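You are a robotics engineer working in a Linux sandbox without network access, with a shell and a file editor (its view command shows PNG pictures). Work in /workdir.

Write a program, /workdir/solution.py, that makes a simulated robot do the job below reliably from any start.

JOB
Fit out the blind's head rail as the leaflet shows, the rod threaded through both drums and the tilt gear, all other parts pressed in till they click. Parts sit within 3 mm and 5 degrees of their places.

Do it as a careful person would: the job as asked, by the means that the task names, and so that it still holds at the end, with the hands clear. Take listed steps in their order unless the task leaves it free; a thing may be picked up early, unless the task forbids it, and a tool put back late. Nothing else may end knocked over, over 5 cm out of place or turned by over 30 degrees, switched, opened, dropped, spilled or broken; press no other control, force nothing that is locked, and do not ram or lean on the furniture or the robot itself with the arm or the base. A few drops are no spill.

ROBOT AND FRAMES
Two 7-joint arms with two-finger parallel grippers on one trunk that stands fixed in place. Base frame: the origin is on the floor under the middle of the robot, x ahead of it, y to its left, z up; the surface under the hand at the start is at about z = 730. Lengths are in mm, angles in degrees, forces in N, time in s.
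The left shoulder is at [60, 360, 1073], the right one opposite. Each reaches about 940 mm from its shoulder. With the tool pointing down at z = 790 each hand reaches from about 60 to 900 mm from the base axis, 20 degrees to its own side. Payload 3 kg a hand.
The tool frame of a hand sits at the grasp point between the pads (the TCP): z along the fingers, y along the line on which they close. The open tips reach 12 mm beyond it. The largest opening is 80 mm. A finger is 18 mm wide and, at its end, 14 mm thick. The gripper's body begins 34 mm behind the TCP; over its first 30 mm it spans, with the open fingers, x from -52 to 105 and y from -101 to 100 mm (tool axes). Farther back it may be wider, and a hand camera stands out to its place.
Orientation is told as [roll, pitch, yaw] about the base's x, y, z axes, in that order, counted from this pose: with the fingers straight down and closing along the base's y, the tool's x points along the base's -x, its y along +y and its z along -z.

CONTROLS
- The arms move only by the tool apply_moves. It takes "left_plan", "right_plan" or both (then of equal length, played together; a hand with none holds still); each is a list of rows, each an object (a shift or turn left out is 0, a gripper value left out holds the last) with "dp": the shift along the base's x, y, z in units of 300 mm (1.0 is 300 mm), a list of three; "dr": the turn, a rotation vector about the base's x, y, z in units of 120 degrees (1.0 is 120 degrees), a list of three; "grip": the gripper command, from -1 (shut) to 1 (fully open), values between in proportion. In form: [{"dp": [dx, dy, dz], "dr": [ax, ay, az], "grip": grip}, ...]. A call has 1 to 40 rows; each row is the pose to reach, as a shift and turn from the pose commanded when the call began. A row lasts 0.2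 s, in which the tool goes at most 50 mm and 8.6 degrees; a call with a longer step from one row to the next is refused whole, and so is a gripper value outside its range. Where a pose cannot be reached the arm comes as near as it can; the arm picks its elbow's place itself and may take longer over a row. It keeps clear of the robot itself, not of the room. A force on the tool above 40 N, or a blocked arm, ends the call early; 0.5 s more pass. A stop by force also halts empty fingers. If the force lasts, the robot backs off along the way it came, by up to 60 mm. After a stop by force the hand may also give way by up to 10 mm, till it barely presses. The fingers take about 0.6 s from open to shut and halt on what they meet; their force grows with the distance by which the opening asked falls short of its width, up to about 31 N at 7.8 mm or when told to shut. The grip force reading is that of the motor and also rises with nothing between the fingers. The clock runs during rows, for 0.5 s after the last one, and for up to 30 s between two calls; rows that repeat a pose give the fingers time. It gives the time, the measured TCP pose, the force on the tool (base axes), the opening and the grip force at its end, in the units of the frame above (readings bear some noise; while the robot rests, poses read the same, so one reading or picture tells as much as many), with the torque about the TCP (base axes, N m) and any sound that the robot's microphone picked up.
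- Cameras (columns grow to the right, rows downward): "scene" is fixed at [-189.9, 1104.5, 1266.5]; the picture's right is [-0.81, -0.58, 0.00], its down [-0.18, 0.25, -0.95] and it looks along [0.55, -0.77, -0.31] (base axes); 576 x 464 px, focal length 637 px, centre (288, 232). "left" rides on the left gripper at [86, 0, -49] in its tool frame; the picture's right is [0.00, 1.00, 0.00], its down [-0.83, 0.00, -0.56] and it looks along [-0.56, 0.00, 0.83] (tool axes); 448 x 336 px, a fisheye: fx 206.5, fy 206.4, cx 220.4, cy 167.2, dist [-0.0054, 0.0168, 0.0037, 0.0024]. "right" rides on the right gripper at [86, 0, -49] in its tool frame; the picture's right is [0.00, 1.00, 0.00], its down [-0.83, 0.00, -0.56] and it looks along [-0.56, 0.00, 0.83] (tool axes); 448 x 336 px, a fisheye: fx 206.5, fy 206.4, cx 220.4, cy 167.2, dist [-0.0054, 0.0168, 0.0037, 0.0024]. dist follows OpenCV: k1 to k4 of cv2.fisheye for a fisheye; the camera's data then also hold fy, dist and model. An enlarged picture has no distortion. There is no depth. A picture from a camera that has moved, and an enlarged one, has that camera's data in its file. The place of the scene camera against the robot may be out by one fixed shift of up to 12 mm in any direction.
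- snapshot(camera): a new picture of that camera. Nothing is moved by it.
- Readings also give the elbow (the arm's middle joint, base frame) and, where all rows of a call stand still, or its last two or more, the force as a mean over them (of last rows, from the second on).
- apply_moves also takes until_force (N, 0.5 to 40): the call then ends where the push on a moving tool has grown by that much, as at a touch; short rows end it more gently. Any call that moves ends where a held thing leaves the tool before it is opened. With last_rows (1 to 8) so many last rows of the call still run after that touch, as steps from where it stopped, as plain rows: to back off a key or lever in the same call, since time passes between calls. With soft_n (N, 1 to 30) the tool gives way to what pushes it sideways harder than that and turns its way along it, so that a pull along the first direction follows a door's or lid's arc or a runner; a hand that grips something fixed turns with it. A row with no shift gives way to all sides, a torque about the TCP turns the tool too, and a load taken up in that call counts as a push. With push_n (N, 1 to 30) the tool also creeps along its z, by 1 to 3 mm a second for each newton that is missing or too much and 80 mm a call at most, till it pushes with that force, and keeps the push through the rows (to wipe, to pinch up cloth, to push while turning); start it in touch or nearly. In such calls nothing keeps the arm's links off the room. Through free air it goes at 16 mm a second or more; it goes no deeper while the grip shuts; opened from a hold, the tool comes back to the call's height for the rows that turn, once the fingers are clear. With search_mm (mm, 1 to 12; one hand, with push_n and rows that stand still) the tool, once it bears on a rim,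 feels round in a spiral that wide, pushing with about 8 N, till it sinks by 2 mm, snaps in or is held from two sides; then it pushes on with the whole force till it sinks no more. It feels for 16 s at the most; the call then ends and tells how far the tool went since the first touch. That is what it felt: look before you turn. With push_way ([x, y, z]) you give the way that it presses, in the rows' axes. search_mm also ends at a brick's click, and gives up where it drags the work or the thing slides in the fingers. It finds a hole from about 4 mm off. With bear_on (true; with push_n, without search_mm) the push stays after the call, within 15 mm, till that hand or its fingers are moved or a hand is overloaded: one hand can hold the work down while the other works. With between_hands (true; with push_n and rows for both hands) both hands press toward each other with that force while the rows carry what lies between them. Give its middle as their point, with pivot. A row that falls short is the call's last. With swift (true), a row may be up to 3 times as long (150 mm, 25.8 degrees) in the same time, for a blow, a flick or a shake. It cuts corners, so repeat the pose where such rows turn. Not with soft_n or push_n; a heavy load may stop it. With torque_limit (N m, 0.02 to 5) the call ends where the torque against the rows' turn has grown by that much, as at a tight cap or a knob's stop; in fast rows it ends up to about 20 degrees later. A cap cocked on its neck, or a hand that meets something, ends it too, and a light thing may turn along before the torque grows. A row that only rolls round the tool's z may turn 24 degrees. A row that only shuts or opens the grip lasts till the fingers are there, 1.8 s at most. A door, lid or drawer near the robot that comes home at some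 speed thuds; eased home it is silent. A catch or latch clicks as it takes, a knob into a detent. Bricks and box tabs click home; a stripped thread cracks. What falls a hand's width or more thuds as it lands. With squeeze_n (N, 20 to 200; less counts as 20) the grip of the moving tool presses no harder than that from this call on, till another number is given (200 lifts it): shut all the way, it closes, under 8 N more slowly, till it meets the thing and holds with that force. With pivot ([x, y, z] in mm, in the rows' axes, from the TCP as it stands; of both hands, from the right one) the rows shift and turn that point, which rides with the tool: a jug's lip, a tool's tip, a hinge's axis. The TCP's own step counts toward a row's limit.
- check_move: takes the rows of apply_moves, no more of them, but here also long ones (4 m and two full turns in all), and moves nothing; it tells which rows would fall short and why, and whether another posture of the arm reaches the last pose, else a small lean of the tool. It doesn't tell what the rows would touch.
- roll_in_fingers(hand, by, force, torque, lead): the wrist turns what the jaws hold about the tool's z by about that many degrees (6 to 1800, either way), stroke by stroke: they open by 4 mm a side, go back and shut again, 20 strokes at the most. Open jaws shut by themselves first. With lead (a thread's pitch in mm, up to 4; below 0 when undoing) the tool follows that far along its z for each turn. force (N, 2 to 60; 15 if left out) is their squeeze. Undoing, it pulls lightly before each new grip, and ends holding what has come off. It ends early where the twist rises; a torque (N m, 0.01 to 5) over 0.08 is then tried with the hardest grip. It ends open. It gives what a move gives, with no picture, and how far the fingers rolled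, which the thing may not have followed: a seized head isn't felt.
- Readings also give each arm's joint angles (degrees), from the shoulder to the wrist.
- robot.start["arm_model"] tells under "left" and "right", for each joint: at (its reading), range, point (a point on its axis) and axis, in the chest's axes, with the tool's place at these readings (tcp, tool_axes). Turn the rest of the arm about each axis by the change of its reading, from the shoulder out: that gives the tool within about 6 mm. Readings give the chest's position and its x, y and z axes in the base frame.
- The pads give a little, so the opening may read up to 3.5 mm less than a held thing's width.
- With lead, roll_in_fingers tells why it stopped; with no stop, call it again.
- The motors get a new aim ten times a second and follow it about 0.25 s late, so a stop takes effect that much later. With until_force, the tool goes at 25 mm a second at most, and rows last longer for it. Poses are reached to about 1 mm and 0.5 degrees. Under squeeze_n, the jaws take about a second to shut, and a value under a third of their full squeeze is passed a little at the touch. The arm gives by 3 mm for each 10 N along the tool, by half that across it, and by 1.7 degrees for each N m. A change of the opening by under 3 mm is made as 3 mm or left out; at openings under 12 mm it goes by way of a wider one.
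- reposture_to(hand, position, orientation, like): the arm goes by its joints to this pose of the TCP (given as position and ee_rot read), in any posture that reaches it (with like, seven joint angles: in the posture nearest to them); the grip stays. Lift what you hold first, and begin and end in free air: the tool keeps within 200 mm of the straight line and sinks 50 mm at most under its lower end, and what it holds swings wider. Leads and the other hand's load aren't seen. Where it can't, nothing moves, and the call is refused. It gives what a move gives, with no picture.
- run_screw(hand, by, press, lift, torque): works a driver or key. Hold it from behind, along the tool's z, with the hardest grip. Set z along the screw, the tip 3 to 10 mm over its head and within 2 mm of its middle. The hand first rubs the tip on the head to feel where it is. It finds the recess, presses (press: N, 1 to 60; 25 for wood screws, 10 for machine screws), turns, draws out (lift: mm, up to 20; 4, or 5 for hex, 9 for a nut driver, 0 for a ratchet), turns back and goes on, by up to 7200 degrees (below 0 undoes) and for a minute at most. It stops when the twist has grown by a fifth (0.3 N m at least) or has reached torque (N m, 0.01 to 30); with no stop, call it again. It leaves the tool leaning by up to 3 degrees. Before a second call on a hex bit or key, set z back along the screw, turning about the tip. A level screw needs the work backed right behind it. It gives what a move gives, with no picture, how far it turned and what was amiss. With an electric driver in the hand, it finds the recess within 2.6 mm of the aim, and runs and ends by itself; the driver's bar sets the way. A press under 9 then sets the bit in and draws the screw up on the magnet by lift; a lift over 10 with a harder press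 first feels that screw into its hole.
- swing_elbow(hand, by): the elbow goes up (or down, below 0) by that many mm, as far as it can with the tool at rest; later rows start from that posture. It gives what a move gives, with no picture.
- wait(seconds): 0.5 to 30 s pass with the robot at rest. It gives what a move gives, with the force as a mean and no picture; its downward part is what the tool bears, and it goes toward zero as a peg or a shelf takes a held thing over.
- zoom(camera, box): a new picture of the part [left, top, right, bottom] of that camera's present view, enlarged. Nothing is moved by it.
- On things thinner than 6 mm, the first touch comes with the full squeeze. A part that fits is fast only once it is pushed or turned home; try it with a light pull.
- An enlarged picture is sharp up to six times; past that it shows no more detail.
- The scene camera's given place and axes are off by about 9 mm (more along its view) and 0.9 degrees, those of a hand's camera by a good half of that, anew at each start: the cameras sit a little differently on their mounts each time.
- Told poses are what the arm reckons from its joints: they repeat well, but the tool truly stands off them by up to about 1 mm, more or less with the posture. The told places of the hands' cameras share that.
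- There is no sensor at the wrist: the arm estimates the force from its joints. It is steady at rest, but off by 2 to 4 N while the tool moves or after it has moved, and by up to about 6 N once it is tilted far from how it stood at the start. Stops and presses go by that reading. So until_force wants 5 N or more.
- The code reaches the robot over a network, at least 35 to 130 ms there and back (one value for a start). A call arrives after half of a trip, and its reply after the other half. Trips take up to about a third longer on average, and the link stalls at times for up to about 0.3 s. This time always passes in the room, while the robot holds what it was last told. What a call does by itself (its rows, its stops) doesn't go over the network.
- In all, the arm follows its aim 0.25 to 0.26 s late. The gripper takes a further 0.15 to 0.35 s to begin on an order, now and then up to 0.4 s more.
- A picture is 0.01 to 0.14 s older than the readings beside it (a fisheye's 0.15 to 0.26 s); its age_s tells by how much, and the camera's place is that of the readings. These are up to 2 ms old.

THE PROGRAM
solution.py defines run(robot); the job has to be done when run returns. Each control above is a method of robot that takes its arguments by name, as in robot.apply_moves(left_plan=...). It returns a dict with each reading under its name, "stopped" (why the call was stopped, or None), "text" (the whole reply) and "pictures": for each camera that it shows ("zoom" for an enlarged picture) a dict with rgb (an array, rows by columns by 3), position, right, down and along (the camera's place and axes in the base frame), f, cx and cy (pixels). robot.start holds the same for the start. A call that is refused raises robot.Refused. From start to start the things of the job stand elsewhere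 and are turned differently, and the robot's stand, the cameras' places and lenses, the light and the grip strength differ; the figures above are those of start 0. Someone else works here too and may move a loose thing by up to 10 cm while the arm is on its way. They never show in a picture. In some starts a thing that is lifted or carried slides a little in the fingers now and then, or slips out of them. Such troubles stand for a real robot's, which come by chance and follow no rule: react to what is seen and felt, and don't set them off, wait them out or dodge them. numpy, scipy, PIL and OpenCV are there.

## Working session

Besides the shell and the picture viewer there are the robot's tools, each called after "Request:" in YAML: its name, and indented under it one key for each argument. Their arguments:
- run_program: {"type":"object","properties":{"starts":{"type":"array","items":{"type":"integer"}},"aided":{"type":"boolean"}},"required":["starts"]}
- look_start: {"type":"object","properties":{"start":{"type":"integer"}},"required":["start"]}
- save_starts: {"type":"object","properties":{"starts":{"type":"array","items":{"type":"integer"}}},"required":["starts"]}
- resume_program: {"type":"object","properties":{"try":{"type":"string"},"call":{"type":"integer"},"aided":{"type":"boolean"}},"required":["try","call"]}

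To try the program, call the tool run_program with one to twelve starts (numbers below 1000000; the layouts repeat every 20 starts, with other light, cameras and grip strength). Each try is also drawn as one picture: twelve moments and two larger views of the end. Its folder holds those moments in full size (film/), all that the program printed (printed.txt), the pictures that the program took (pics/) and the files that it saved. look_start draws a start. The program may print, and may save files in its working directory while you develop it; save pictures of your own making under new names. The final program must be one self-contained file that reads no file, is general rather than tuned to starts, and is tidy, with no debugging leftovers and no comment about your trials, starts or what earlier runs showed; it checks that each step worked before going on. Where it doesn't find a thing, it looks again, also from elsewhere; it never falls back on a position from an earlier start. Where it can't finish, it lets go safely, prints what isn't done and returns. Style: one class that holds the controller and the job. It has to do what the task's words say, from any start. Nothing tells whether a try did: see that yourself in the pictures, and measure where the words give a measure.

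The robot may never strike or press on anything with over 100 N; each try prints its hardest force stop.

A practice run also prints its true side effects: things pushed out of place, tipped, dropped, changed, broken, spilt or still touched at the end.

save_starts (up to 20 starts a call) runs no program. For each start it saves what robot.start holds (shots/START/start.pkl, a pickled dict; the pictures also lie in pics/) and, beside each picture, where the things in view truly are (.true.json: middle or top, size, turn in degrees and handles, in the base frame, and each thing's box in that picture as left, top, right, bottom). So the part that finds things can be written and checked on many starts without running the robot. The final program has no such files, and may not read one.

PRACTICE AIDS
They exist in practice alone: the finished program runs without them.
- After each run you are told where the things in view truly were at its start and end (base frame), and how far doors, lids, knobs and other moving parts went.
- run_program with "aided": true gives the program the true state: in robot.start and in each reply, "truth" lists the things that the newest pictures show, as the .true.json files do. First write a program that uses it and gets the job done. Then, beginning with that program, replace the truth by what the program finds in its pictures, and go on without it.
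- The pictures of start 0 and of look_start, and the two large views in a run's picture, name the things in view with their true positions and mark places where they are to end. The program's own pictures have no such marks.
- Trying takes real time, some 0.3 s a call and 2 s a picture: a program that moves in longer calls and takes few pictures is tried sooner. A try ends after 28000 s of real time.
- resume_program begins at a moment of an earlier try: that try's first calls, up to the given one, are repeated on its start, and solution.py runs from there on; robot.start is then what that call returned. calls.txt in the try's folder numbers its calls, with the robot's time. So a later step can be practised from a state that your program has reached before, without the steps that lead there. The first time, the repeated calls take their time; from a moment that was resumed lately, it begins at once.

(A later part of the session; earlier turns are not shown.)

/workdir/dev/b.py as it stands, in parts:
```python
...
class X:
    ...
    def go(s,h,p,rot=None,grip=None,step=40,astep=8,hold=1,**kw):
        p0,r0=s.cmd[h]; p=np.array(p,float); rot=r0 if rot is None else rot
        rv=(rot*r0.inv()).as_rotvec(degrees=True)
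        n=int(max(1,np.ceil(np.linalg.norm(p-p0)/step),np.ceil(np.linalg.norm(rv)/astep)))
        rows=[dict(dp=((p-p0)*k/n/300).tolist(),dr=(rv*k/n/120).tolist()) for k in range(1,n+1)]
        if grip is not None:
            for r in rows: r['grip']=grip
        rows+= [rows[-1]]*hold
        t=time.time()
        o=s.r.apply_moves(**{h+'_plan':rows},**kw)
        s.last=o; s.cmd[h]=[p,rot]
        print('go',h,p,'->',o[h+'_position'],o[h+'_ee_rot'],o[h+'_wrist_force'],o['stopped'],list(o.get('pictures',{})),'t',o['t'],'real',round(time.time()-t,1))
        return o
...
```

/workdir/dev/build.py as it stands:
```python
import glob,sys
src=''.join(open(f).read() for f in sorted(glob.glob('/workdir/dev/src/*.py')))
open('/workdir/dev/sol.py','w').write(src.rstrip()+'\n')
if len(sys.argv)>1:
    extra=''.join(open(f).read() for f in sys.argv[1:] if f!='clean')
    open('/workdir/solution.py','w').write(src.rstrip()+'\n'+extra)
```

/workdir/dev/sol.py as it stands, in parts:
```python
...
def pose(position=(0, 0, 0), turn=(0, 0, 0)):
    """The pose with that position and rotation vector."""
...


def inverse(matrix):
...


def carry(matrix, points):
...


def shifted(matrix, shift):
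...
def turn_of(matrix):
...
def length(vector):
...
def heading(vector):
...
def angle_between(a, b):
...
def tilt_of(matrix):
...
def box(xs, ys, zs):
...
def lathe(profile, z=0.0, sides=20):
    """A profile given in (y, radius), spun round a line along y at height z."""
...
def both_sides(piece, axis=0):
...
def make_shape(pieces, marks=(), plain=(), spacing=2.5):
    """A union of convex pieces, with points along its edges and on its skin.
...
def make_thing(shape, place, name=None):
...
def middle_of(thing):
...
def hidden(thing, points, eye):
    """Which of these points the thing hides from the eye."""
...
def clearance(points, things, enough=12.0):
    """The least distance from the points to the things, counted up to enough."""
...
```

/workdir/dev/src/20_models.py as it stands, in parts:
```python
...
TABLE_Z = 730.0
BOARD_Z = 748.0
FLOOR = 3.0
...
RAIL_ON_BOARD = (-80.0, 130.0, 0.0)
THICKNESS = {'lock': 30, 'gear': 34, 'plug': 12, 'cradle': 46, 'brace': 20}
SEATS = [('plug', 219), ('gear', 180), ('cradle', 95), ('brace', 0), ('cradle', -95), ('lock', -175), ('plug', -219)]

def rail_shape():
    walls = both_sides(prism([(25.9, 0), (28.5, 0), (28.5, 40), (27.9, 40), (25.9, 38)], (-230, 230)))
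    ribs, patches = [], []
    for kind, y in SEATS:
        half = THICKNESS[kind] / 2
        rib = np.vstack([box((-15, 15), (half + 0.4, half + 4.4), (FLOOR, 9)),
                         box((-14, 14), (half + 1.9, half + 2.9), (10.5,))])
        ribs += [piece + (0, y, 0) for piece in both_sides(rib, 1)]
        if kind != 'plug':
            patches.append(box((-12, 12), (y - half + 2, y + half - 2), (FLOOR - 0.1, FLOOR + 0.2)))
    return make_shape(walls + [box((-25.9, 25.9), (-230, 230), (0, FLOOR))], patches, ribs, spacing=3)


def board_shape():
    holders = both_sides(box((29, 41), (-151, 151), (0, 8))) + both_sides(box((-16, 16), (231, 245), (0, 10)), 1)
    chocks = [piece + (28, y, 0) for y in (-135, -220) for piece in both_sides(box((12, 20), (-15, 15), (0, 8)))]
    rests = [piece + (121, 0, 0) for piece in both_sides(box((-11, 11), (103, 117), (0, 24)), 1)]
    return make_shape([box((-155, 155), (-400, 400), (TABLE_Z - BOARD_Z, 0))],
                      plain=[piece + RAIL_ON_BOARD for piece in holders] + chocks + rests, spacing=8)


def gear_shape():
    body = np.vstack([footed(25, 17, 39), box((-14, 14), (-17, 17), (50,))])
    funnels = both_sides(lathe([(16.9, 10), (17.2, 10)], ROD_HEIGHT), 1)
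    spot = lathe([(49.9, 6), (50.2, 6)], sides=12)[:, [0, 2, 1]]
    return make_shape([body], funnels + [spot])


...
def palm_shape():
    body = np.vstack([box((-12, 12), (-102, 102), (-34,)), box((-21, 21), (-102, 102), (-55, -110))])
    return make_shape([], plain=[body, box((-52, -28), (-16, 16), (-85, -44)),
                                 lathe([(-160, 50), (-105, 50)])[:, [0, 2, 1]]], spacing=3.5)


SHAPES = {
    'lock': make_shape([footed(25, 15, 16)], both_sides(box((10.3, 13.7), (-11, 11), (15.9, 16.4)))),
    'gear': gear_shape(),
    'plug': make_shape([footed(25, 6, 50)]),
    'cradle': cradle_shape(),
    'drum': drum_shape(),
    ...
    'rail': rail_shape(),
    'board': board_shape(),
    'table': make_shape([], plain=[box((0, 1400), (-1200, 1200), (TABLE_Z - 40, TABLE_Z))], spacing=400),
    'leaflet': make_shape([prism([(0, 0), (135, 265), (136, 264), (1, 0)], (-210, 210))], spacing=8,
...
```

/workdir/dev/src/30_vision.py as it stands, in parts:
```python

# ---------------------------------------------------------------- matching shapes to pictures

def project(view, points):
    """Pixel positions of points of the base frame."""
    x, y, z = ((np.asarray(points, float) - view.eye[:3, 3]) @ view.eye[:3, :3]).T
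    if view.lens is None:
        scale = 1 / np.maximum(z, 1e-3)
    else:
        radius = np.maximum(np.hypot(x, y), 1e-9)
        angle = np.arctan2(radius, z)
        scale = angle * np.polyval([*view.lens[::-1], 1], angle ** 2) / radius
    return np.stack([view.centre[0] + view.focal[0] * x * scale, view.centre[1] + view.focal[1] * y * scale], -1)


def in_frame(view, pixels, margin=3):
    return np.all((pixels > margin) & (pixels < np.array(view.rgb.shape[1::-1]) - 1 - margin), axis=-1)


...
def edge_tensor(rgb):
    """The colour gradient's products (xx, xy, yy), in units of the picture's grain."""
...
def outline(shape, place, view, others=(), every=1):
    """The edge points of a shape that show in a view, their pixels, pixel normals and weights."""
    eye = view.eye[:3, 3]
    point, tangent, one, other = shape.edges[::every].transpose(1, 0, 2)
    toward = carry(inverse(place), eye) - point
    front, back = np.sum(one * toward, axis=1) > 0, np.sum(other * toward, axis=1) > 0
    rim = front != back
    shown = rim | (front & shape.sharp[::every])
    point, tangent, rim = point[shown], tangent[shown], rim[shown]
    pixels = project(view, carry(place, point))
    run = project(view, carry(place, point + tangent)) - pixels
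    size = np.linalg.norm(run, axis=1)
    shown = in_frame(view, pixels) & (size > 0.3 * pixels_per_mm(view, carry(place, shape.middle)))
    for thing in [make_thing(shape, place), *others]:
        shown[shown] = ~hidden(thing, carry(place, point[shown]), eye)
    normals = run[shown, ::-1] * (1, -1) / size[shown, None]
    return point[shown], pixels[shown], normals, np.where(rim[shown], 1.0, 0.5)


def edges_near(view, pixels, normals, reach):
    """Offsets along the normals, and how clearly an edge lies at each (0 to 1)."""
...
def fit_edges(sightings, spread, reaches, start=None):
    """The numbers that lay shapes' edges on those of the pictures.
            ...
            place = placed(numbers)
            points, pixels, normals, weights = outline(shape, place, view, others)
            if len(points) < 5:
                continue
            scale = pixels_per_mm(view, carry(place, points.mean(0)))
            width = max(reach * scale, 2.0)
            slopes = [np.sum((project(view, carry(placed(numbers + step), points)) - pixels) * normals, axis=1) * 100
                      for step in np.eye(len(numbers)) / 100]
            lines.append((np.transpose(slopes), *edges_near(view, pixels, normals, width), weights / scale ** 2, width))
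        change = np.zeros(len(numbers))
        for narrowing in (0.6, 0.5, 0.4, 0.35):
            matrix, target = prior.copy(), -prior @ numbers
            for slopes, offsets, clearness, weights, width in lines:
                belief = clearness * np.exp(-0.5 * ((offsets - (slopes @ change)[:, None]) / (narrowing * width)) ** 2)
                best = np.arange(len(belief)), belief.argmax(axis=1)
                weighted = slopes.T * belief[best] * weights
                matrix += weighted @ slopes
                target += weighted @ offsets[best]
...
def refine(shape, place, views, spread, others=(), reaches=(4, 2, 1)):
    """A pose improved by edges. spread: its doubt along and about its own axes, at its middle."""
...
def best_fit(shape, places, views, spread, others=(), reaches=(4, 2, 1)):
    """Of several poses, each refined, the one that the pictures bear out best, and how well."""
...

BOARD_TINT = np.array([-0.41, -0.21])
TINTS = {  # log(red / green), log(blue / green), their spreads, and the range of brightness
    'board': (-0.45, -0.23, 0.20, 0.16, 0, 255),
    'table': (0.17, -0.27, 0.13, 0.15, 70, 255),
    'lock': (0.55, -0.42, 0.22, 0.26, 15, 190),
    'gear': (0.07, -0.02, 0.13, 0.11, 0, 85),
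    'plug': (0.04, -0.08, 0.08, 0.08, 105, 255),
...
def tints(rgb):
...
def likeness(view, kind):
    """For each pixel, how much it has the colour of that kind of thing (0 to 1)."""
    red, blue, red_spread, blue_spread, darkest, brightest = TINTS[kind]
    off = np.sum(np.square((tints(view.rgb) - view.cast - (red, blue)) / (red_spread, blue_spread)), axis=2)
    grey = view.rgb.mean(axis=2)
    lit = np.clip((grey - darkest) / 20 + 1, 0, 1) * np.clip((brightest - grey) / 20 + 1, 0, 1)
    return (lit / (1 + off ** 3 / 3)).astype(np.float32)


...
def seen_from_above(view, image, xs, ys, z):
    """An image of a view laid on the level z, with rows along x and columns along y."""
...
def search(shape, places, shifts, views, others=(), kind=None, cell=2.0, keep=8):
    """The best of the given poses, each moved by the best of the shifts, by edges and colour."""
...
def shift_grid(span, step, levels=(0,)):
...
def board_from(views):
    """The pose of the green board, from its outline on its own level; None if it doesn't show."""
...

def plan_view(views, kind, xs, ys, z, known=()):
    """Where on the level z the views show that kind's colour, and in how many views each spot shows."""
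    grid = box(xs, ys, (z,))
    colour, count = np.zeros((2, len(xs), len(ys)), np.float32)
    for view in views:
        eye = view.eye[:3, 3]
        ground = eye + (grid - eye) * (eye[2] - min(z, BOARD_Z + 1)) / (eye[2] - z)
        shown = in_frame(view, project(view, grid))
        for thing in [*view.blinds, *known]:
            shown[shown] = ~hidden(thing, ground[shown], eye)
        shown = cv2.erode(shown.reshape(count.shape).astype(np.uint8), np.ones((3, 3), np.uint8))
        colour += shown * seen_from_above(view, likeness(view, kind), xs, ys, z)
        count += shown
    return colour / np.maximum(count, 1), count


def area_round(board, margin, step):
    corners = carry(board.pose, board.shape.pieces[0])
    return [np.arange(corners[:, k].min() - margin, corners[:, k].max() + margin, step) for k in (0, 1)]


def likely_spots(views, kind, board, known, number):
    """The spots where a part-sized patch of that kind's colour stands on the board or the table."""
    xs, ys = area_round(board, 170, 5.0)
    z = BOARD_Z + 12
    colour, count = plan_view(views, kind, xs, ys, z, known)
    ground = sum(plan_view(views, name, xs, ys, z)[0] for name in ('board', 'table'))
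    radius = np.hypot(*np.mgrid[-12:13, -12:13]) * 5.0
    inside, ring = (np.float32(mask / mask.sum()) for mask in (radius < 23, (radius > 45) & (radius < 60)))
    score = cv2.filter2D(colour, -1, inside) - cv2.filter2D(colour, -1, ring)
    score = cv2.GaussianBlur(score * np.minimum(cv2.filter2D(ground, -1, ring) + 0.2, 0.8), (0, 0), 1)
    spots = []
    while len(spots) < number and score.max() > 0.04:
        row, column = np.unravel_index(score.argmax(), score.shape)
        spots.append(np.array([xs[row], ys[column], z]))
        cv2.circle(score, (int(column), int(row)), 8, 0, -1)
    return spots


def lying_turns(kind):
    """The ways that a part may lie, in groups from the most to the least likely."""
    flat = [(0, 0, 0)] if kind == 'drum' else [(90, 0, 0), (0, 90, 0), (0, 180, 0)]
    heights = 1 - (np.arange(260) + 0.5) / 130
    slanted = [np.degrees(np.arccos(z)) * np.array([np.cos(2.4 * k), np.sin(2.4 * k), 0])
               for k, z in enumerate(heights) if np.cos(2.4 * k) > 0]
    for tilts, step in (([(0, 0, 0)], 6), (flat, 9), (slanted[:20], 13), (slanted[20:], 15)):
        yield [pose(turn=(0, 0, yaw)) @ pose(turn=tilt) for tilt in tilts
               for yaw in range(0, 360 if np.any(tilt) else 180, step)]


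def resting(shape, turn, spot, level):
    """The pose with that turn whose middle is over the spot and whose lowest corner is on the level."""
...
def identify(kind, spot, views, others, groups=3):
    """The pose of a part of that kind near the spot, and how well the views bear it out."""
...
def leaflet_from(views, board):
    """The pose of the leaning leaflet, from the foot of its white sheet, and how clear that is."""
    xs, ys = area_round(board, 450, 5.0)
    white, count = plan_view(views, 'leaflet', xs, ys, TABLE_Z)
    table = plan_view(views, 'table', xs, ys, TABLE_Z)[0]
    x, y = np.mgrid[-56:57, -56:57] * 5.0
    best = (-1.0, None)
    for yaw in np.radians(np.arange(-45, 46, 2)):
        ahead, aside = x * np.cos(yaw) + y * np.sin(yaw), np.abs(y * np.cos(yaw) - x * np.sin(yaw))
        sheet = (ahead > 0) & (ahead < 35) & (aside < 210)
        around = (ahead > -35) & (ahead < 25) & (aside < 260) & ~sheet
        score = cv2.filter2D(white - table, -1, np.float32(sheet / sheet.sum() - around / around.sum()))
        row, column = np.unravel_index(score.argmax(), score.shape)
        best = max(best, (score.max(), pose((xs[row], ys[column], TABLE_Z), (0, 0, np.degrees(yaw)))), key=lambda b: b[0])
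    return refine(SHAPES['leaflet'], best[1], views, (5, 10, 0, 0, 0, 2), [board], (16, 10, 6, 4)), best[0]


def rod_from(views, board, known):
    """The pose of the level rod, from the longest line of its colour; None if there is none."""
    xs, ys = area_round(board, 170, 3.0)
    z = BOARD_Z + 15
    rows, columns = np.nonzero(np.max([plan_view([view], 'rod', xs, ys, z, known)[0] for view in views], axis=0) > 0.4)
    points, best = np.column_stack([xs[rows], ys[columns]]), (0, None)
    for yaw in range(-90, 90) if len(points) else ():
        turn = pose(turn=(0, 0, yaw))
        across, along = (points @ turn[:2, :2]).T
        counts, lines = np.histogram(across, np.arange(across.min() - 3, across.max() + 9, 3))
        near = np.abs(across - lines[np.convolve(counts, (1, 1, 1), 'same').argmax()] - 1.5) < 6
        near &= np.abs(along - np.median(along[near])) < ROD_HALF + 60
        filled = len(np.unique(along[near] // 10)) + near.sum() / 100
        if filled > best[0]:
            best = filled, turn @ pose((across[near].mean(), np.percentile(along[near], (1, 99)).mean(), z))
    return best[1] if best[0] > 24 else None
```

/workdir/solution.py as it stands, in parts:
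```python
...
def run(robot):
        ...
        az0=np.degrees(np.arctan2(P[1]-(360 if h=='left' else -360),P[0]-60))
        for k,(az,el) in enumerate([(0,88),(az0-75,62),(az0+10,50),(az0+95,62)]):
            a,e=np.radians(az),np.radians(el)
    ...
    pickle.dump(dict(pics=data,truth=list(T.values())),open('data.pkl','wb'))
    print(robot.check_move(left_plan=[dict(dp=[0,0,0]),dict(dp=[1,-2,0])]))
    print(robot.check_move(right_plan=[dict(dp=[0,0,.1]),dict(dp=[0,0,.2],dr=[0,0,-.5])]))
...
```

View /workdir/dev/out/a.png

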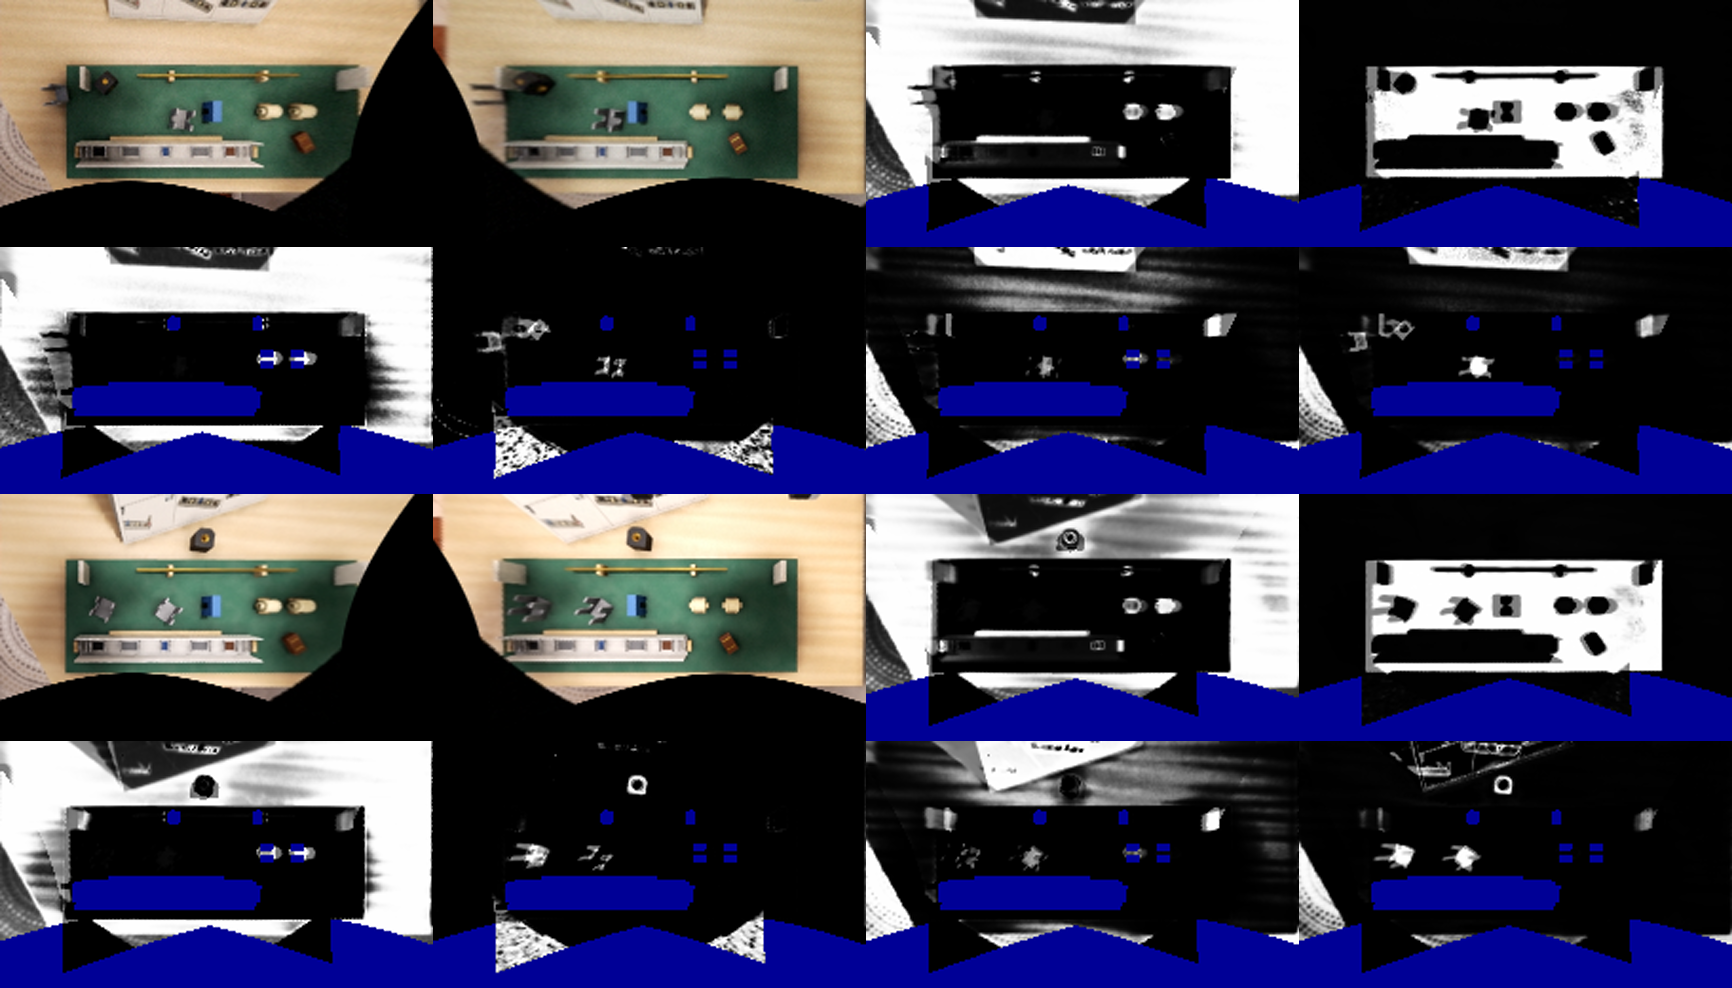

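```bash
cd /workdir; python3 - <<'E'
f='dev/src/20_models.py'; s=open(f).read()
s=s.replace("""    return make_shape(walls + [box((-25.9, 25.9), (-230, 230), (0, FLOOR))], patches, ribs, spacing=3)
""","""    jig = both_sides(box((29, 41), (-151, 151), (0, 8))) + both_sides(box((-16, 16), (231, 245), (0, 10)), 1)
    return make_shape(walls + [box((-25.9, 25.9), (-230, 230), (0, FLOOR))], patches, ribs + jig, spacing=3)
""")
a=s.index("def board_shape"); b=s.index("def gear_shape")
s=s[:a]+'''def rests_shape():
    """The blocks on the board that hold the drums and the rod."""
    chocks = [piece + (28, y, 0) for y in (-135, -220) for piece in both_sides(box((12, 20), (-15, 15), (0, 8)))]
    return make_shape([], plain=chocks + both_sides(box((110, 132), (103, 117), (0, 24)), 1), spacing=8)


'''+s[b:]
s=s.replace("""    'board': board_shape(),
""","""    'board': make_shape([box((-155, 155), (-400, 400), (TABLE_Z - BOARD_Z, 0))], spacing=8),
    'rests': rests_shape(),
""")
s=s.replace("lathe([(-160, 50), (-105, 50)])","lathe([(-230, 50), (-105, 50)])")
open(f,'w').write(s)

f='dev/src/30_vision.py'; s=open(f).read()
s=s.replace("*edges_near(view, pixels, normals, width), weights / scale ** 2, width))","*edges_near(view, pixels, normals, width),\n                          weights / ((0.8 * scale) ** 2 + 2), width))")
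s=s.replace("np.where(rim[shown], 1.0, 0.5)","np.where(rim[shown], 1.0, 0.35)")
s=s.replace("""    return np.all((pixels > margin) & (pixels < np.array(view.rgb.shape[1::-1]) - 1 - margin), axis=-1)""",
"""    inside = np.all((pixels > margin) & (pixels < np.array(view.rgb.shape[1::-1]) - 1 - margin), axis=-1)
    return inside if view.lens is None else inside & (np.linalg.norm(pixels - view.centre, axis=-1) < 1.05 * view.focal[0])""")
s=s.replace("""    red, blue, red_spread, blue_spread, darkest, brightest = TINTS[kind]
    off = np.sum(np.square((tints(view.rgb) - view.cast - (red, blue)) / (red_spread, blue_spread)), axis=2)
    grey = view.rgb.mean(axis=2)
    lit = np.clip((grey - darkest) / 20 + 1, 0, 1) * np.clip((brightest - grey) / 20 + 1, 0, 1)
    return (lit / (1 + off ** 3 / 3)).astype(np.float32)
""","""    if kind not in view.colours:
        red, blue, red_spread, blue_spread, darkest, brightest = TINTS[kind]
        off = np.sum(np.square((tints(view.rgb) - view.cast - (red, blue)) / (red_spread, blue_spread)), axis=2)
        grey = view.rgb.mean(axis=2)
        lit = np.clip((grey - darkest) / 20 + 1, 0, 1) * np.clip((brightest - grey) / 20 + 1, 0, 1)
        view.colours[kind] = (lit / (1 + off ** 3 / 3)).astype(np.float32)
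    return view.colours[kind]


def cast_of(view):
    \"\"\"A camera's colour cast, from the green of the board.\"\"\"
    green = tints(view.rgb)[likeness(view, 'board') > 0.8]
    return np.median(green, axis=0) - TINTS['board'][:2] if len(green) > 500 else np.zeros(2)
""")
s=s.replace("BOARD_TINT = np.array([-0.41, -0.21])\n","")
a=s.index("def plan_view"); b=s.index("def area_round")
s=s[:a]+'''def plan_view(views, kind, xs, ys, z, known=()):
    """For each view, where on the level z it shows that kind's colour; NaN where it shows a known thing."""
    grid, layers = box(xs, ys, (z,)), []
    for view in views:
        eye = view.eye[:3, 3]
        ground = eye + (grid - eye) * (eye[2] - min(z, BOARD_Z + 1)) / (eye[2] - z)
        shown = in_frame(view, project(view, grid))
        for thing in [*view.blinds, *known]:
            shown[shown] = ~hidden(thing, ground[shown], eye)
        shown = cv2.erode(shown.reshape(len(xs), len(ys)).astype(np.uint8), np.ones((3, 3), np.uint8))
        layers.append(np.where(shown, seen_from_above(view, likeness(view, kind), xs, ys, z), np.nan))
    return np.array(layers, np.float32)


def most(layers):
    return np.nan_to_num(np.fmax.reduce(layers))


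'''+s[b:]
a=s.index("def likely_spots"); b=s.index("def lying_turns")
s=s[:a]+'''def likely_spots(views, kind, board, known, number):
    """The spots where something unknown stands on the board or the table, those of that kind's colour first."""
    xs, ys = area_round(board, 170, 5.0)
    z = BOARD_Z + 10
    on_board = np.all(np.abs(carry(inverse(board.pose), box(xs, ys, (z,)))[:, :2]) < board.shape.high[:2] - 22, axis=1)
    green, wood = (plan_view(views, name, xs, ys, z) for name in ('board', 'table'))
    ground = np.minimum(green + wood * ~on_board.reshape(len(xs), len(ys)), 1)
    colour = plan_view(views, kind, xs, ys, z, known)
    standing = np.nan_to_num(np.fmin.reduce(1 - ground + 0 * colour)) * (0.2 + most(colour))
    radius = np.hypot(*np.mgrid[-14:15, -14:15]) * 5.0
    inside, ring = (np.float32(mask / mask.sum()) for mask in (radius < 21, (radius > 45) & (radius < 70)))
    score = cv2.filter2D(standing, -1, inside) * np.clip(4 * cv2.filter2D(most(ground), -1, ring) - 1.2, 0, 1)
    score, spots = cv2.GaussianBlur(score, (0, 0), 1), []
    while len(spots) < number and score.max() > 0.06:
        row, column = np.unravel_index(score.argmax(), score.shape)
        spots.append(np.array([xs[row], ys[column], z]))
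        cv2.circle(score, (int(column), int(row)), 8, 0, -1)
    return spots


'''+s[b:]
s=s.replace("""    white, count = plan_view(views, 'leaflet', xs, ys, TABLE_Z)
    table = plan_view(views, 'table', xs, ys, TABLE_Z)[0]
""","""    white, table = (most(plan_view(views, name, xs, ys, TABLE_Z)) for name in ('leaflet', 'table'))
""")
s=s.replace("np.max([plan_view([view], 'rod', xs, ys, z, known)[0] for view in views], axis=0) > 0.4","most(plan_view(views, 'rod', xs, ys, z, known)) > 0.4")
s+='''
def settle(kind, place, views, others):
    """A found pose made exact with the knowledge that a level part stands on the board or the table."""
    shape = SHAPES[kind]
    if kind in ROUND:
        place = rolled_upright(shape, place)
    foot = carry(place, shape.corners)[:, 2].min()
    level = min((TABLE_Z, BOARD_Z), key=lambda z: abs(z - foot))
    if tilt_of(place) > 3.5 or abs(foot - level) > 3 or kind in ROUND:
        return place
    turn = pose(turn=(0, 0, heading(place[:, 0])))
    return refine(shape, resting(shape, turn, carry(place, shape.middle), level), views, (3, 3, 0, 0, 0, 3), others, (2, 1, 1))


def rolled_upright(shape, place):
    """The same pose of a round thing, rolled about its axis so that its z points as far up as it can."""
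    roll = np.degrees(np.arctan2(place[2, 0], place[2, 2]))
    return place @ pose(shape.middle, (0, roll, 0)) @ pose(-shape.middle)

'''
open(f,'w').write(s)
f='dev/src/20_models.py'; s=open(f).read()
s=s.replace("SEATS = [","ROUND = ('drum', 'rod')\nSEATS = [")
open(f,'w').write(s)
E
cat > dev/src/40_grips.py <<'E'

# ---------------------------------------------------------------- the hands

HANDS = ('left', 'right')
SIDE = {'left': 1, 'right': -1}
DOWN = np.diag([-1.0, 1.0, -1.0, 1.0])
CAMERA_AT = np.array([86.0, 0.0, -49.0])
CAMERA_DIP = 55.8
PARKED = {'left': pose((350, 520, 1050)) @ DOWN, 'right': pose((350, -450, 1050)) @ DOWN}
CLEAR_Z = BOARD_Z + 70
GUARD = 12.0
PRESS = 27.0


def shoulder(hand):
    return np.array([60.0, 360.0 * SIDE[hand], 1073.0])


def gripper(tool, opening):
    """The fingers and the palm of a hand as things."""
    fingers = [make_thing(SHAPES['finger'], tool @ pose(turn=(0, 0, yaw)) @ pose((0, opening / 2, 0))) for yaw in (0, 180)]
    return fingers + [make_thing(SHAPES['palm'], tool)]


def wrist_of(hand, tool):
    """Where the wrist joint is expected: behind the tool and off its axis, toward the elbow."""
    behind = carry(tool, (0, 0, -207))
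    elbow = shoulder(hand) + (behind - shoulder(hand)) * (0.35, 0.35, 0) + (0, 0, 230)
    aside = np.cross(tool[:3, 2], np.cross(elbow - behind, tool[:3, 2]))
    return behind + 88 * aside / max(length(aside), 1e-6)


def room_for(hand, tool, opening, things):
    """How far a hand in that pose keeps from the things."""
    parts = [*gripper(tool, opening), make_thing(SHAPES['camera'], tool)]
    points = np.vstack([carry(part.pose, part.shape.skin) for part in parts])
    return min(clearance(points, things), clearance(wrist_of(hand, tool)[None], things, 75) - 60)


def yaw_and_lean(hand, tool):
    """A tool's turn as a yaw from the middle of the wrist's range, that middle, and a lean."""
    axis = np.cross((0, 0, 1), -tool[:3, 2])
    lean = axis / max(length(axis), 1e-9) * angle_between(tool[:3, 2], (0, 0, -1))
    middle = heading(tool[:3, 3] - shoulder(hand)) - 45 * SIDE[hand]
    return (heading((pose(turn=-lean) @ tool @ DOWN)[:, 0]) - middle + 180) % 360 - 180, middle, lean


def strain(hand, tool):
    """How awkward a pose is for an arm: 0 is easy, over 1 is out of the question."""
    yaw, _, _ = yaw_and_lean(hand, tool)
    return max(abs(yaw) / 150, (length(wrist_of(hand, tool) - shoulder(hand)) - 450) / 260, 0)


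def poses_between(hand, first, last, step, turn_step=8.0):
    """Poses on the straight way to last, turning the way round that the wrist allows."""
    (yaw0, middle0, lean0), (yaw1, middle1, lean1) = yaw_and_lean(hand, first), yaw_and_lean(hand, last)
    start = np.array([*first[:3, 3], *lean0, yaw0 + middle0])
    change = np.array([*last[:3, 3], *lean1, yaw1 + middle1]) - start
    count = int(max(length(change[:3]) / step, (length(change[3:6]) + abs(change[6])) / turn_step)) + 1
    stages = (start + change * k / count for k in range(1, count + 1))
    return [pose(stage[:3], stage[3:6]) @ pose(turn=(0, 0, stage[6])) @ DOWN for stage in stages]


def row_to(origin, target):
    return {'dp': ((target[:3, 3] - origin[:3, 3]) / 300).tolist(), 'dr': (turn_of(target @ inverse(origin)) / 120).tolist()}


def viewing(point, distance, bearing, dip):
    """The tool's pose from which its camera looks at the point along that bearing, down by dip."""
    ahead = carry(pose(turn=(0, 0, bearing)) @ pose(turn=(0, dip, 0)), (distance, 0, 0))
    turn = pose(turn=(0, 0, bearing)) @ pose(turn=(0, dip - CAMERA_DIP, 0)) @ DOWN
    return shifted(turn, point - ahead - carry(turn, CAMERA_AT))


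def mount_error(numbers):
    """The shift and turn of a camera on its mount, in the tool's frame."""
    return pose(CAMERA_AT) @ pose(numbers[:3], numbers[3:6]) @ pose(-CAMERA_AT)

E
cat > dev/src/50_job.py <<'E'

# ---------------------------------------------------------------- the controller and the job

class RailFitter:
    """Finds the parts and fits them into the rail in the leaflet's order."""

    def __init__(self, robot):
        self.robot = robot
        self.readings = robot.start
        self.clicks = 0
        self.mounts = {hand: np.eye(4) for hand in HANDS}
        self.casts = {hand: np.zeros(2) for hand in HANDS}
        self.lenses = {}
        self.board = self.rail = None
        self.fixtures, self.loose, self.fitted = [], [], []
        self.held = None

    # ---- moving

    def tool(self, hand):
        turn = Rotation.from_euler('xyz', self.readings[f'{hand}_ee_rot'], degrees=True).as_rotvec(degrees=True)
        return pose(self.readings[f'{hand}_position'], turn) @ DOWN

    def opening(self, hand):
        return self.readings[f'{hand}_opening']

    def play(self, plans, **options):
        """Plays rows on one or both arms; tells whether they ran to their end."""
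        count = max(len(rows) for rows in plans.values())
        plans = {f'{hand}_plan': rows + rows[-1:] * (count - len(rows)) for hand, rows in plans.items()}
        self.readings = self.robot.apply_moves(**plans, **options)
        heard = [line for line in self.readings['text'].splitlines() if line.startswith('heard')]
        self.clicks += any('snap' in line or 'click' in line for line in heard)
        return not self.readings['stopped']

    def follow(self, ways, step=45.0, opening=None, **options):
        """Moves each hand through its poses, straight from one to the next; tells whether all arrived."""
        pending = {}
        for hand, targets in ways.items():
            pending[hand] = []
            for first, last in zip([self.tool(hand), *targets], targets):
                pending[hand] += poses_between(hand, first, last, step) + [last]
        grip = {} if opening is None else {'grip': min(opening / 40 - 1, 1.0)}
        while pending:
            plans = {hand: [{**row_to(self.tool(hand), place), **grip} for place in places[:40]] for hand, places in pending.items()}
            if not self.play(plans, **options):
                return False
            pending = {hand: places[40:] for hand, places in pending.items() if places[40:]}
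        return all(length(self.tool(hand)[:3, 3] - targets[-1][:3, 3]) < 5 for hand, targets in ways.items())

    def move(self, hand, *targets, **options):
        """A move through free air, which has to succeed."""
        if not self.follow({hand: list(targets)}, **options):
            raise RuntimeError(f'the {hand} hand was stopped: {self.readings["stopped"] or "out of reach"}')

    def trim(self, hand, target):
        """Takes out what a move has left of its error."""
        for _ in range(3):
            error = inverse(self.tool(hand)) @ target
            if length(error[:3, 3]) < 0.35 and length(turn_of(error)) < 0.2:
                return
            self.move(hand, target)

    def set_opening(self, hand, opening):
        for _ in range(2):
            self.play({hand: [{'grip': min(opening / 40 - 1, 1.0)}] * 2})
            if opening == 0 or abs(self.opening(hand) - opening) < 2:
                return

    def raised(self, tool):
        """The pose straight over this one at which the hand and its load clear all that is on the board."""
        things = gripper(tool, 80) + [make_thing(SHAPES['camera'], tool)]
        if self.held:
            things.append(make_thing(self.held.part.shape, tool @ self.held.pose))
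        lowest = min(carry(thing.pose, thing.shape.corners)[:, 2].min() for thing in things)
        return shifted(tool, (0, 0, max(CLEAR_Z - lowest, 0)))

    def route(self, hand, first, last):
        """Poses that lead over all things from first to last, round the leaflet if need be."""
        ends = [self.raised(first), self.raised(last)]
        for retreat in (0, 60, 130):
            corners = [shifted(end, (-retreat, 0, retreat / 2)) for end in ends] if retreat else ends
            way = [self.raised(place) for place in poses_between(hand, *corners, 90, 32)]
            tall = [thing for thing in self.fixtures if thing.name == 'leaflet']
            if all(room_for(hand, place, 80, tall) > 10 for place in way[:-1]):
                break
        lift = max(0.0, *(high[2, 3] - low[2, 3] for high, low in zip(way, poses_between(hand, *corners, 90, 32))))
        way = [ends[0], *(shifted(corner, (0, 0, lift)) for corner in corners), ends[1], last]
        return [place for before, place in zip([first, *way], way) if not np.allclose(before, place, atol=1e-3)] or [last]

    def travel(self, hand, target, **options):
        self.park(HANDS[1 - HANDS.index(hand)])
        self.move(hand, *self.route(hand, self.tool(hand), target), **options)

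    def park(self, hand):
        if length(self.tool(hand)[:3, 3] - PARKED[hand][:3, 3]) > 20 and not (self.held and self.held.hand == hand):
            self.move(hand, *self.route(hand, self.tool(hand), PARKED[hand]))

    def reaches(self, hand, targets):
        """Whether the arm can go to these poses in turn, each by way of the raised one."""
        self.park(HANDS[1 - HANDS.index(hand)])
        way = [self.tool(hand)]
        for target in targets:
            for corner in (self.raised(way[-1]), self.raised(target), target):
                way += poses_between(hand, way[-1], corner, 400, 45)
        try:
            reply = self.robot.check_move(**{f'{hand}_plan': [row_to(way[0], place) for place in way[1:41]]})
        except self.robot.Refused:
            return False
        return 'every row is in reach' in reply['text']

    # ---- looking

    def view_of(self, hand, picture):
        """A picture with its camera's true pose, and the hand's own fingers as what may hide things."""
        eye, tool = pose(picture['position']), self.tool(hand)
        eye[:3, :3] = Rotation.from_matrix(np.transpose([picture[axis] for axis in ('right', 'down', 'along')])).as_matrix()
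        rgb = np.asarray(picture['rgb'], np.uint8)
        return SimpleNamespace(
            rgb=rgb, tensor=edge_tensor(rgb), cast=self.casts[hand], colours={}, tool=tool,
            eye=tool @ self.mounts[hand] @ inverse(tool) @ eye, lens=picture.get('dist'),
            centre=np.array([picture['cx'], picture['cy']]) - 0.5, focal=(picture['f'], picture.get('fy', picture['f'])),
            blinds=[thing for each in HANDS for thing in gripper(self.tool(each), self.opening(each))])

    def snapshot(self, hand):
        self.lenses[hand] = self.view_of(hand, self.robot.snapshot(camera=hand)['pictures'][hand])
        return self.lenses[hand]

    def zoom(self, hand, point, radius):
        """An enlarged view of what lies within the radius round the point; None if that is out of sight."""
        wide = self.lenses[hand]
        aimed = SimpleNamespace(**{**vars(wide), 'eye': self.tool(hand) @ inverse(wide.tool) @ wide.eye})
        pixel = project(aimed, [point])[0]
        if not in_frame(aimed, pixel, 8):
            return None
        size = np.array(wide.rgb.shape[1::-1])
        half = np.clip(wide.focal[0] * np.arctan(radius / length(point - aimed.eye[:3, 3])), 38, 160)
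        pixel = np.clip(pixel, half, size - half)
        frame = [int(value) for value in (*(pixel - half), *(pixel + half))]
        return self.view_of(hand, self.robot.zoom(camera=hand, box=frame)['pictures']['zoom'])

    def around(self, *apart):
        """All things but those named."""
        return [thing for thing in self.fixtures + self.fitted + self.loose if not any(thing is one for one in apart)]

    # ---- getting to know the cameras and the work place

    def overview(self, middle, dip=76):
        """Wide views of both hands from high over the board."""
        ways = {}
        for hand, aside in (('left', 270), ('right', -130)):
            eye = carry(middle, (10, aside, 385))
            ways[hand] = self.route(hand, self.tool(hand), viewing(eye, 0, heading(middle[:, 0]), dip))
        if not self.follow(ways, opening=80):
            raise RuntimeError('the hands did not get over the board')
        return [self.snapshot(hand) for hand in HANDS]

    def find_board(self):
        """Finds the board, and the cameras' places on their mounts from their own finger pads."""
        views = []
        for middle in ((420, -50), (540, -110), (420, 70)):
            for hand, view in zip(HANDS, self.overview(pose((*middle, BOARD_Z)), 80)):
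                self.casts[hand] = cast_of(view)
                self.mounts[hand] = self.pads_error(view) @ self.mounts[hand]
                views.append(self.snapshot(hand))
            place = board_from(views)
            if place is not None:
                break
        else:
            raise RuntimeError('the work board is not in sight')
        place = refine(SHAPES['board'], place, views, (8, 8, 0, 0, 0, 1), reaches=(14, 10, 6, 4))
        self.board = make_thing(SHAPES['board'], place, 'board')
        self.rail = make_thing(SHAPES['rail'], place @ pose(RAIL_ON_BOARD), 'rail')
        self.fixtures = [self.board, self.rail, make_thing(SHAPES['rests'], place, 'rests'),
                         make_thing(SHAPES['table'], np.eye(4), 'table')]

    @staticmethod
    def pads_error(view):
        """The camera's shift that explains where it sees the open finger pads."""
        view = SimpleNamespace(**{**vars(view), 'blinds': []})
        ray = -CAMERA_AT / length(CAMERA_AT)
        shifts = shift_grid(18, 0.7) @ [np.cross(ray, (0, 1, 0)), (0, 1, 0), ray] @ view.tool[:3, :3].T
        places = [view.tool @ pose(depth * ray) for depth in range(-17, 18, 2)]
        places = search(SHAPES['pads'], places, shifts, [view], kind='gear', cell=0.7, keep=5)
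        place, score = best_fit(SHAPES['pads'], places, [view], (5, 5, 5, 0, 0, 0), reaches=(2, 1.5, 1))
        return pose(-(inverse(view.tool) @ place)[:3, 3]) if score > 0.4 else np.eye(4)

    def calibrate(self, hand):
        """Measures a camera's mount from its finger pads and from four views of the rail; gives the rail's pose."""
        rail, shape = self.rail.pose, self.rail.shape
        aim = np.array([0, 120.0 * SIDE[hand], 8])
        bearing = heading(carry(rail, aim) - shoulder(hand))
        views = []
        for turn, dip in ((0, 88), (70 * SIDE[hand], 60), (0, 52), (-90 * SIDE[hand], 60)):
            self.travel(hand, viewing(carry(rail, aim), 215, bearing + turn, dip))
            views.append(self.zoom(hand, carry(self.tool(hand), (-25, 0, 80)), 125))

        def seen(index):
            tool, own = views[index].tool, slice(10 + 6 * index, 16 + 6 * index)
            return lambda n: (tool @ inverse(mount_error(n[own]) @ mount_error(n)) @ inverse(tool)
                              @ rail @ pose(n[6:9], (0, 0, n[9])))

        spread = np.array([0.8] * 3 + [0.4] * 3 + [8, 8, 0.5, 1] + ([0.4] * 3 + [0.1] * 3) * len(views))
        marks, slopes, offsets = aim + box((0,), (-60, 60), (0,)), [], []
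        for index, view in enumerate(views):
            places = search(shape, [rail @ pose((0, y, 0)) for y in range(-16, 17, 2)],
                            np.outer(np.arange(-14, 15), rail[:3, 0]), [view], view.blinds, cell=1.0, keep=6)
            place, score = best_fit(shape, places, [view], (3, 3, 1, 0.2, 0.2, 1), reaches=(2.5, 1.5, 1))
            if score > 0.5:
                before = project(view, carry(rail, marks))
                offsets += list((project(view, carry(place, marks)) - before).ravel())
                slopes += list(np.transpose([(project(view, carry(seen(index)(step), marks)) - before).ravel() * 100
                                             for step in np.eye(len(spread)) / 100]))
        if len(offsets) < 8:
            raise RuntimeError('the rail does not show where its jig is')
        slopes = np.array(slopes)
        start = np.linalg.solve(slopes.T @ slopes + np.diag(0.4 / spread ** 2), slopes.T @ offsets)
        sightings = [(shape, view, seen(index), view.blinds) for index, view in enumerate(views)]
        sightings += [(SHAPES['pads'], view, lambda n, tool=view.tool: tool @ inverse(mount_error(n)), []) for view in views]
        numbers = fit_edges(sightings, spread, (2.5, 2, 1.5, 1, 1), start)
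        self.mounts[hand] = mount_error(numbers) @ self.mounts[hand]
        return rail @ pose(numbers[6:9], (0, 0, numbers[9]))

    def prepare(self):
        self.find_board()
        rails = [self.calibrate(hand) for hand in HANDS]
        ends = [carry(rail, (0, 120 * SIDE[hand], 0)) for hand, rail in zip(HANDS, rails)]
        self.rail.pose = pose((*np.mean(ends, axis=0)[:2], BOARD_Z), (0, 0, heading(ends[0] - ends[1]) - 90))

    def survey(self, kinds):
        """Finds the leaflet and the loose parts of these kinds anew."""
        self.loose, missing = [], list(kinds)
        for shift, dip, groups in (((0, 0, 0), 76, 3), ((-60, 90, -40), 70, 4), ((60, -110, -40), 90, 4)):
            views = self.overview(self.board.pose @ pose(shift), dip)
            if not any(thing.name == 'leaflet' for thing in self.fixtures):
                place, clearness = leaflet_from(views, self.board)
                if clearness > 0.6:
                    self.fixtures.append(make_thing(SHAPES['leaflet'], place, 'leaflet'))
            close_ups = {}
            for kind in sorted(set(missing), key=SEARCH_ORDER.index):
                for part in self.find(kind, missing.count(kind), views, close_ups, groups):
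                    self.loose.append(part)
                    missing.remove(kind)
            if not missing:
                break

    def find(self, kind, count, views, close_ups, groups):
        """Up to count parts of a kind, from the wide views and from close-ups of the likely spots in them."""
        known = [thing for thing in self.around() if thing.name not in ('board', 'table', 'rests')]
        if kind == 'rod':
            place = rod_from(views, self.board, known)
            if place is None:
                return []
            return [make_thing(SHAPES[kind], refine(SHAPES[kind], place, views, (5, 10, 8, 1, 0, 2), known, (10, 6, 4)), kind)]
        found = []
        for spot in likely_spots(views, kind, self.board, known, count + 3):
            near = next((key for key in close_ups if length(spot - key) < 15), tuple(spot))
            if near not in close_ups:
                close_ups[near] = [view for view in (self.zoom(hand, spot, 72) for hand in HANDS) if view]
            place, score = identify(kind, spot, close_ups[near], self.around(), groups)
            if score > 0.6:
                part = make_thing(SHAPES[kind], settle(kind, place, close_ups[near], self.around()), kind)
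                part.views, part.score = close_ups[near], score
                found.append(part)
                found.sort(key=lambda one: -one.score)
                found = [one for k, one in enumerate(found)
                         if all(length(middle_of(one) - middle_of(other)) > 20 for other in found[:k])]
            if sum(one.score > 0.78 for one in found) >= count:
                break
        return found[:count]

E
sed -i "s/^ROUND = .*/ROUND = ('drum', 'rod')\nSEARCH_ORDER = ('rod', 'brace', 'lock', 'drum', 'gear', 'cradle', 'plug')/" dev/src/20_models.py
cat > dev/rec.py <<'E'


# ---- development recorder
import pickle as _pk, time as _tm
class _Rec:
    def __init__(s, robot):
        s._r = robot; s.start = robot.start; s.Refused = robot.Refused; s.log = []; s.f = open('log.txt', 'w'); s.t0 = _tm.time()
        s._keep('start', {}, robot.start); s.truth = {}; s.t = 0
    def _keep(s, name, kw, o):
        o = dict(o); P = {}
        for k, p in (o.get('pictures') or {}).items():
            p = dict(p); p['rgb'] = cv2.imencode('.png', np.asarray(p['rgb'], np.uint8))[1]; P[k] = p
        o['pictures'] = P
        s.log.append((name, kw, o))
    def say(s, *a):
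        print(f'[{len(s.log) - 1}]', *a, file=s.f, flush=True)
    def __getattr__(s, name):
        def call(**kw):
            try: o = getattr(s._r, name)(**kw)
            except s.Refused as e:
                s.log.append((name, kw, dict(refused=str(e)))); s.say('REFUSED', name, str(e)[:300]); raise
            s._keep(name, kw, o)
            if name in ('apply_moves', 'wait'):
                s.t = o['t']
                ex = [l for l in o['text'].split('\n') if l.startswith('heard')]
                for h in ('left', 'right'):
                    if h + '_plan' in kw:
                        op = {k: v for k, v in kw.items() if not k.endswith('_plan')}
                        s.say(f"  t{o['t']} {h[0].upper()} n{len(kw[h + '_plan'])} p{o[h + '_position']} r{o[h + '_ee_rot']} F{o[h + '_wrist_force']} o{o[h + '_opening']}", op or '', (o['stopped'] or '')[:150], ex or '')
            elif name == 'check_move': s.say('  check', o['text'][:400].replace('\n', ' | '))
            return o
        return call
    def dump(s):
        _pk.dump(s.log, open('calls.pkl', 'wb')); s.say('real', round(_tm.time() - s.t0), 'sim', s.t)
def _fmt(x):
    if isinstance(x, np.ndarray) and x.shape == (4, 4): return f'<{x[:3, 3].round(1).tolist()} {turn_of(x).round(1).tolist()}>'
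    if isinstance(x, np.ndarray): return str(x.round(2).tolist()) if x.size < 12 else '[..]'
    if isinstance(x, (float, np.floating)): return f'{x:.2f}'
    if isinstance(x, (list, tuple)): return '(' + ', '.join(_fmt(i) for i in x) + ')' if len(x) < 8 else '(..)'
    if isinstance(x, SimpleNamespace):
        if hasattr(x, 'rgb'): return 'view'
        if hasattr(x, 'planes'): return next(k for k, v in SHAPES.items() if v is x)
        return '{' + ' '.join(f'{k}={_fmt(v)}' for k, v in vars(x).items() if k not in ('views', 'shape')) + '}'
    if isinstance(x, dict): return '{..}'
    return str(x)
def _trace(rec, holder, names, nargs=2):
    for n in names:
        f = holder.get(n) if isinstance(holder, dict) else getattr(holder, n, None)
        if f is None: continue
        def w(*a, _f=f, _n=n, **k):
            t = _tm.process_time()
            try: r = _f(*a, **k)
            except RuntimeError as e:
                rec.say(_n, 'RAISED', e); raise
            rec.say(_n, *[_fmt(x) for x in a[:nargs]], '->', _fmt(r), f'{_tm.process_time() - t:.1f}s')
            return r
        if isinstance(holder, dict): holder[n] = w
        else: setattr(holder, n, w)
E
cat > dev/run_survey.py <<'E'
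def run(robot):
    rec = _Rec(robot); job = RailFitter(rec)
    _trace(rec, globals(), ['identify', 'leaflet_from', 'rod_from', 'board_from']); _trace(rec, globals(), ['likely_spots'], 0)
    _trace(rec, job, ['calibrate', 'pads_error'])
    try:
        job.prepare()
        job.survey(['rod', 'brace', 'lock', 'drum', 'drum', 'gear', 'cradle', 'cradle', 'plug', 'plug'])
        for t in job.loose: rec.say('FOUND', _fmt(t))
        _pk.dump(dict(mounts=job.mounts, casts=job.casts, things=[(t.name, t.pose, getattr(t, 'score', 0)) for t in job.fixtures + job.loose]), open('state.pkl', 'wb'))
        print(len(job.loose), 'found')
    finally: rec.dump()
E
python3 dev/build.py dev/rec.py dev/run_survey.py; python3 -c "import solution"
```

```text
(no output)
```

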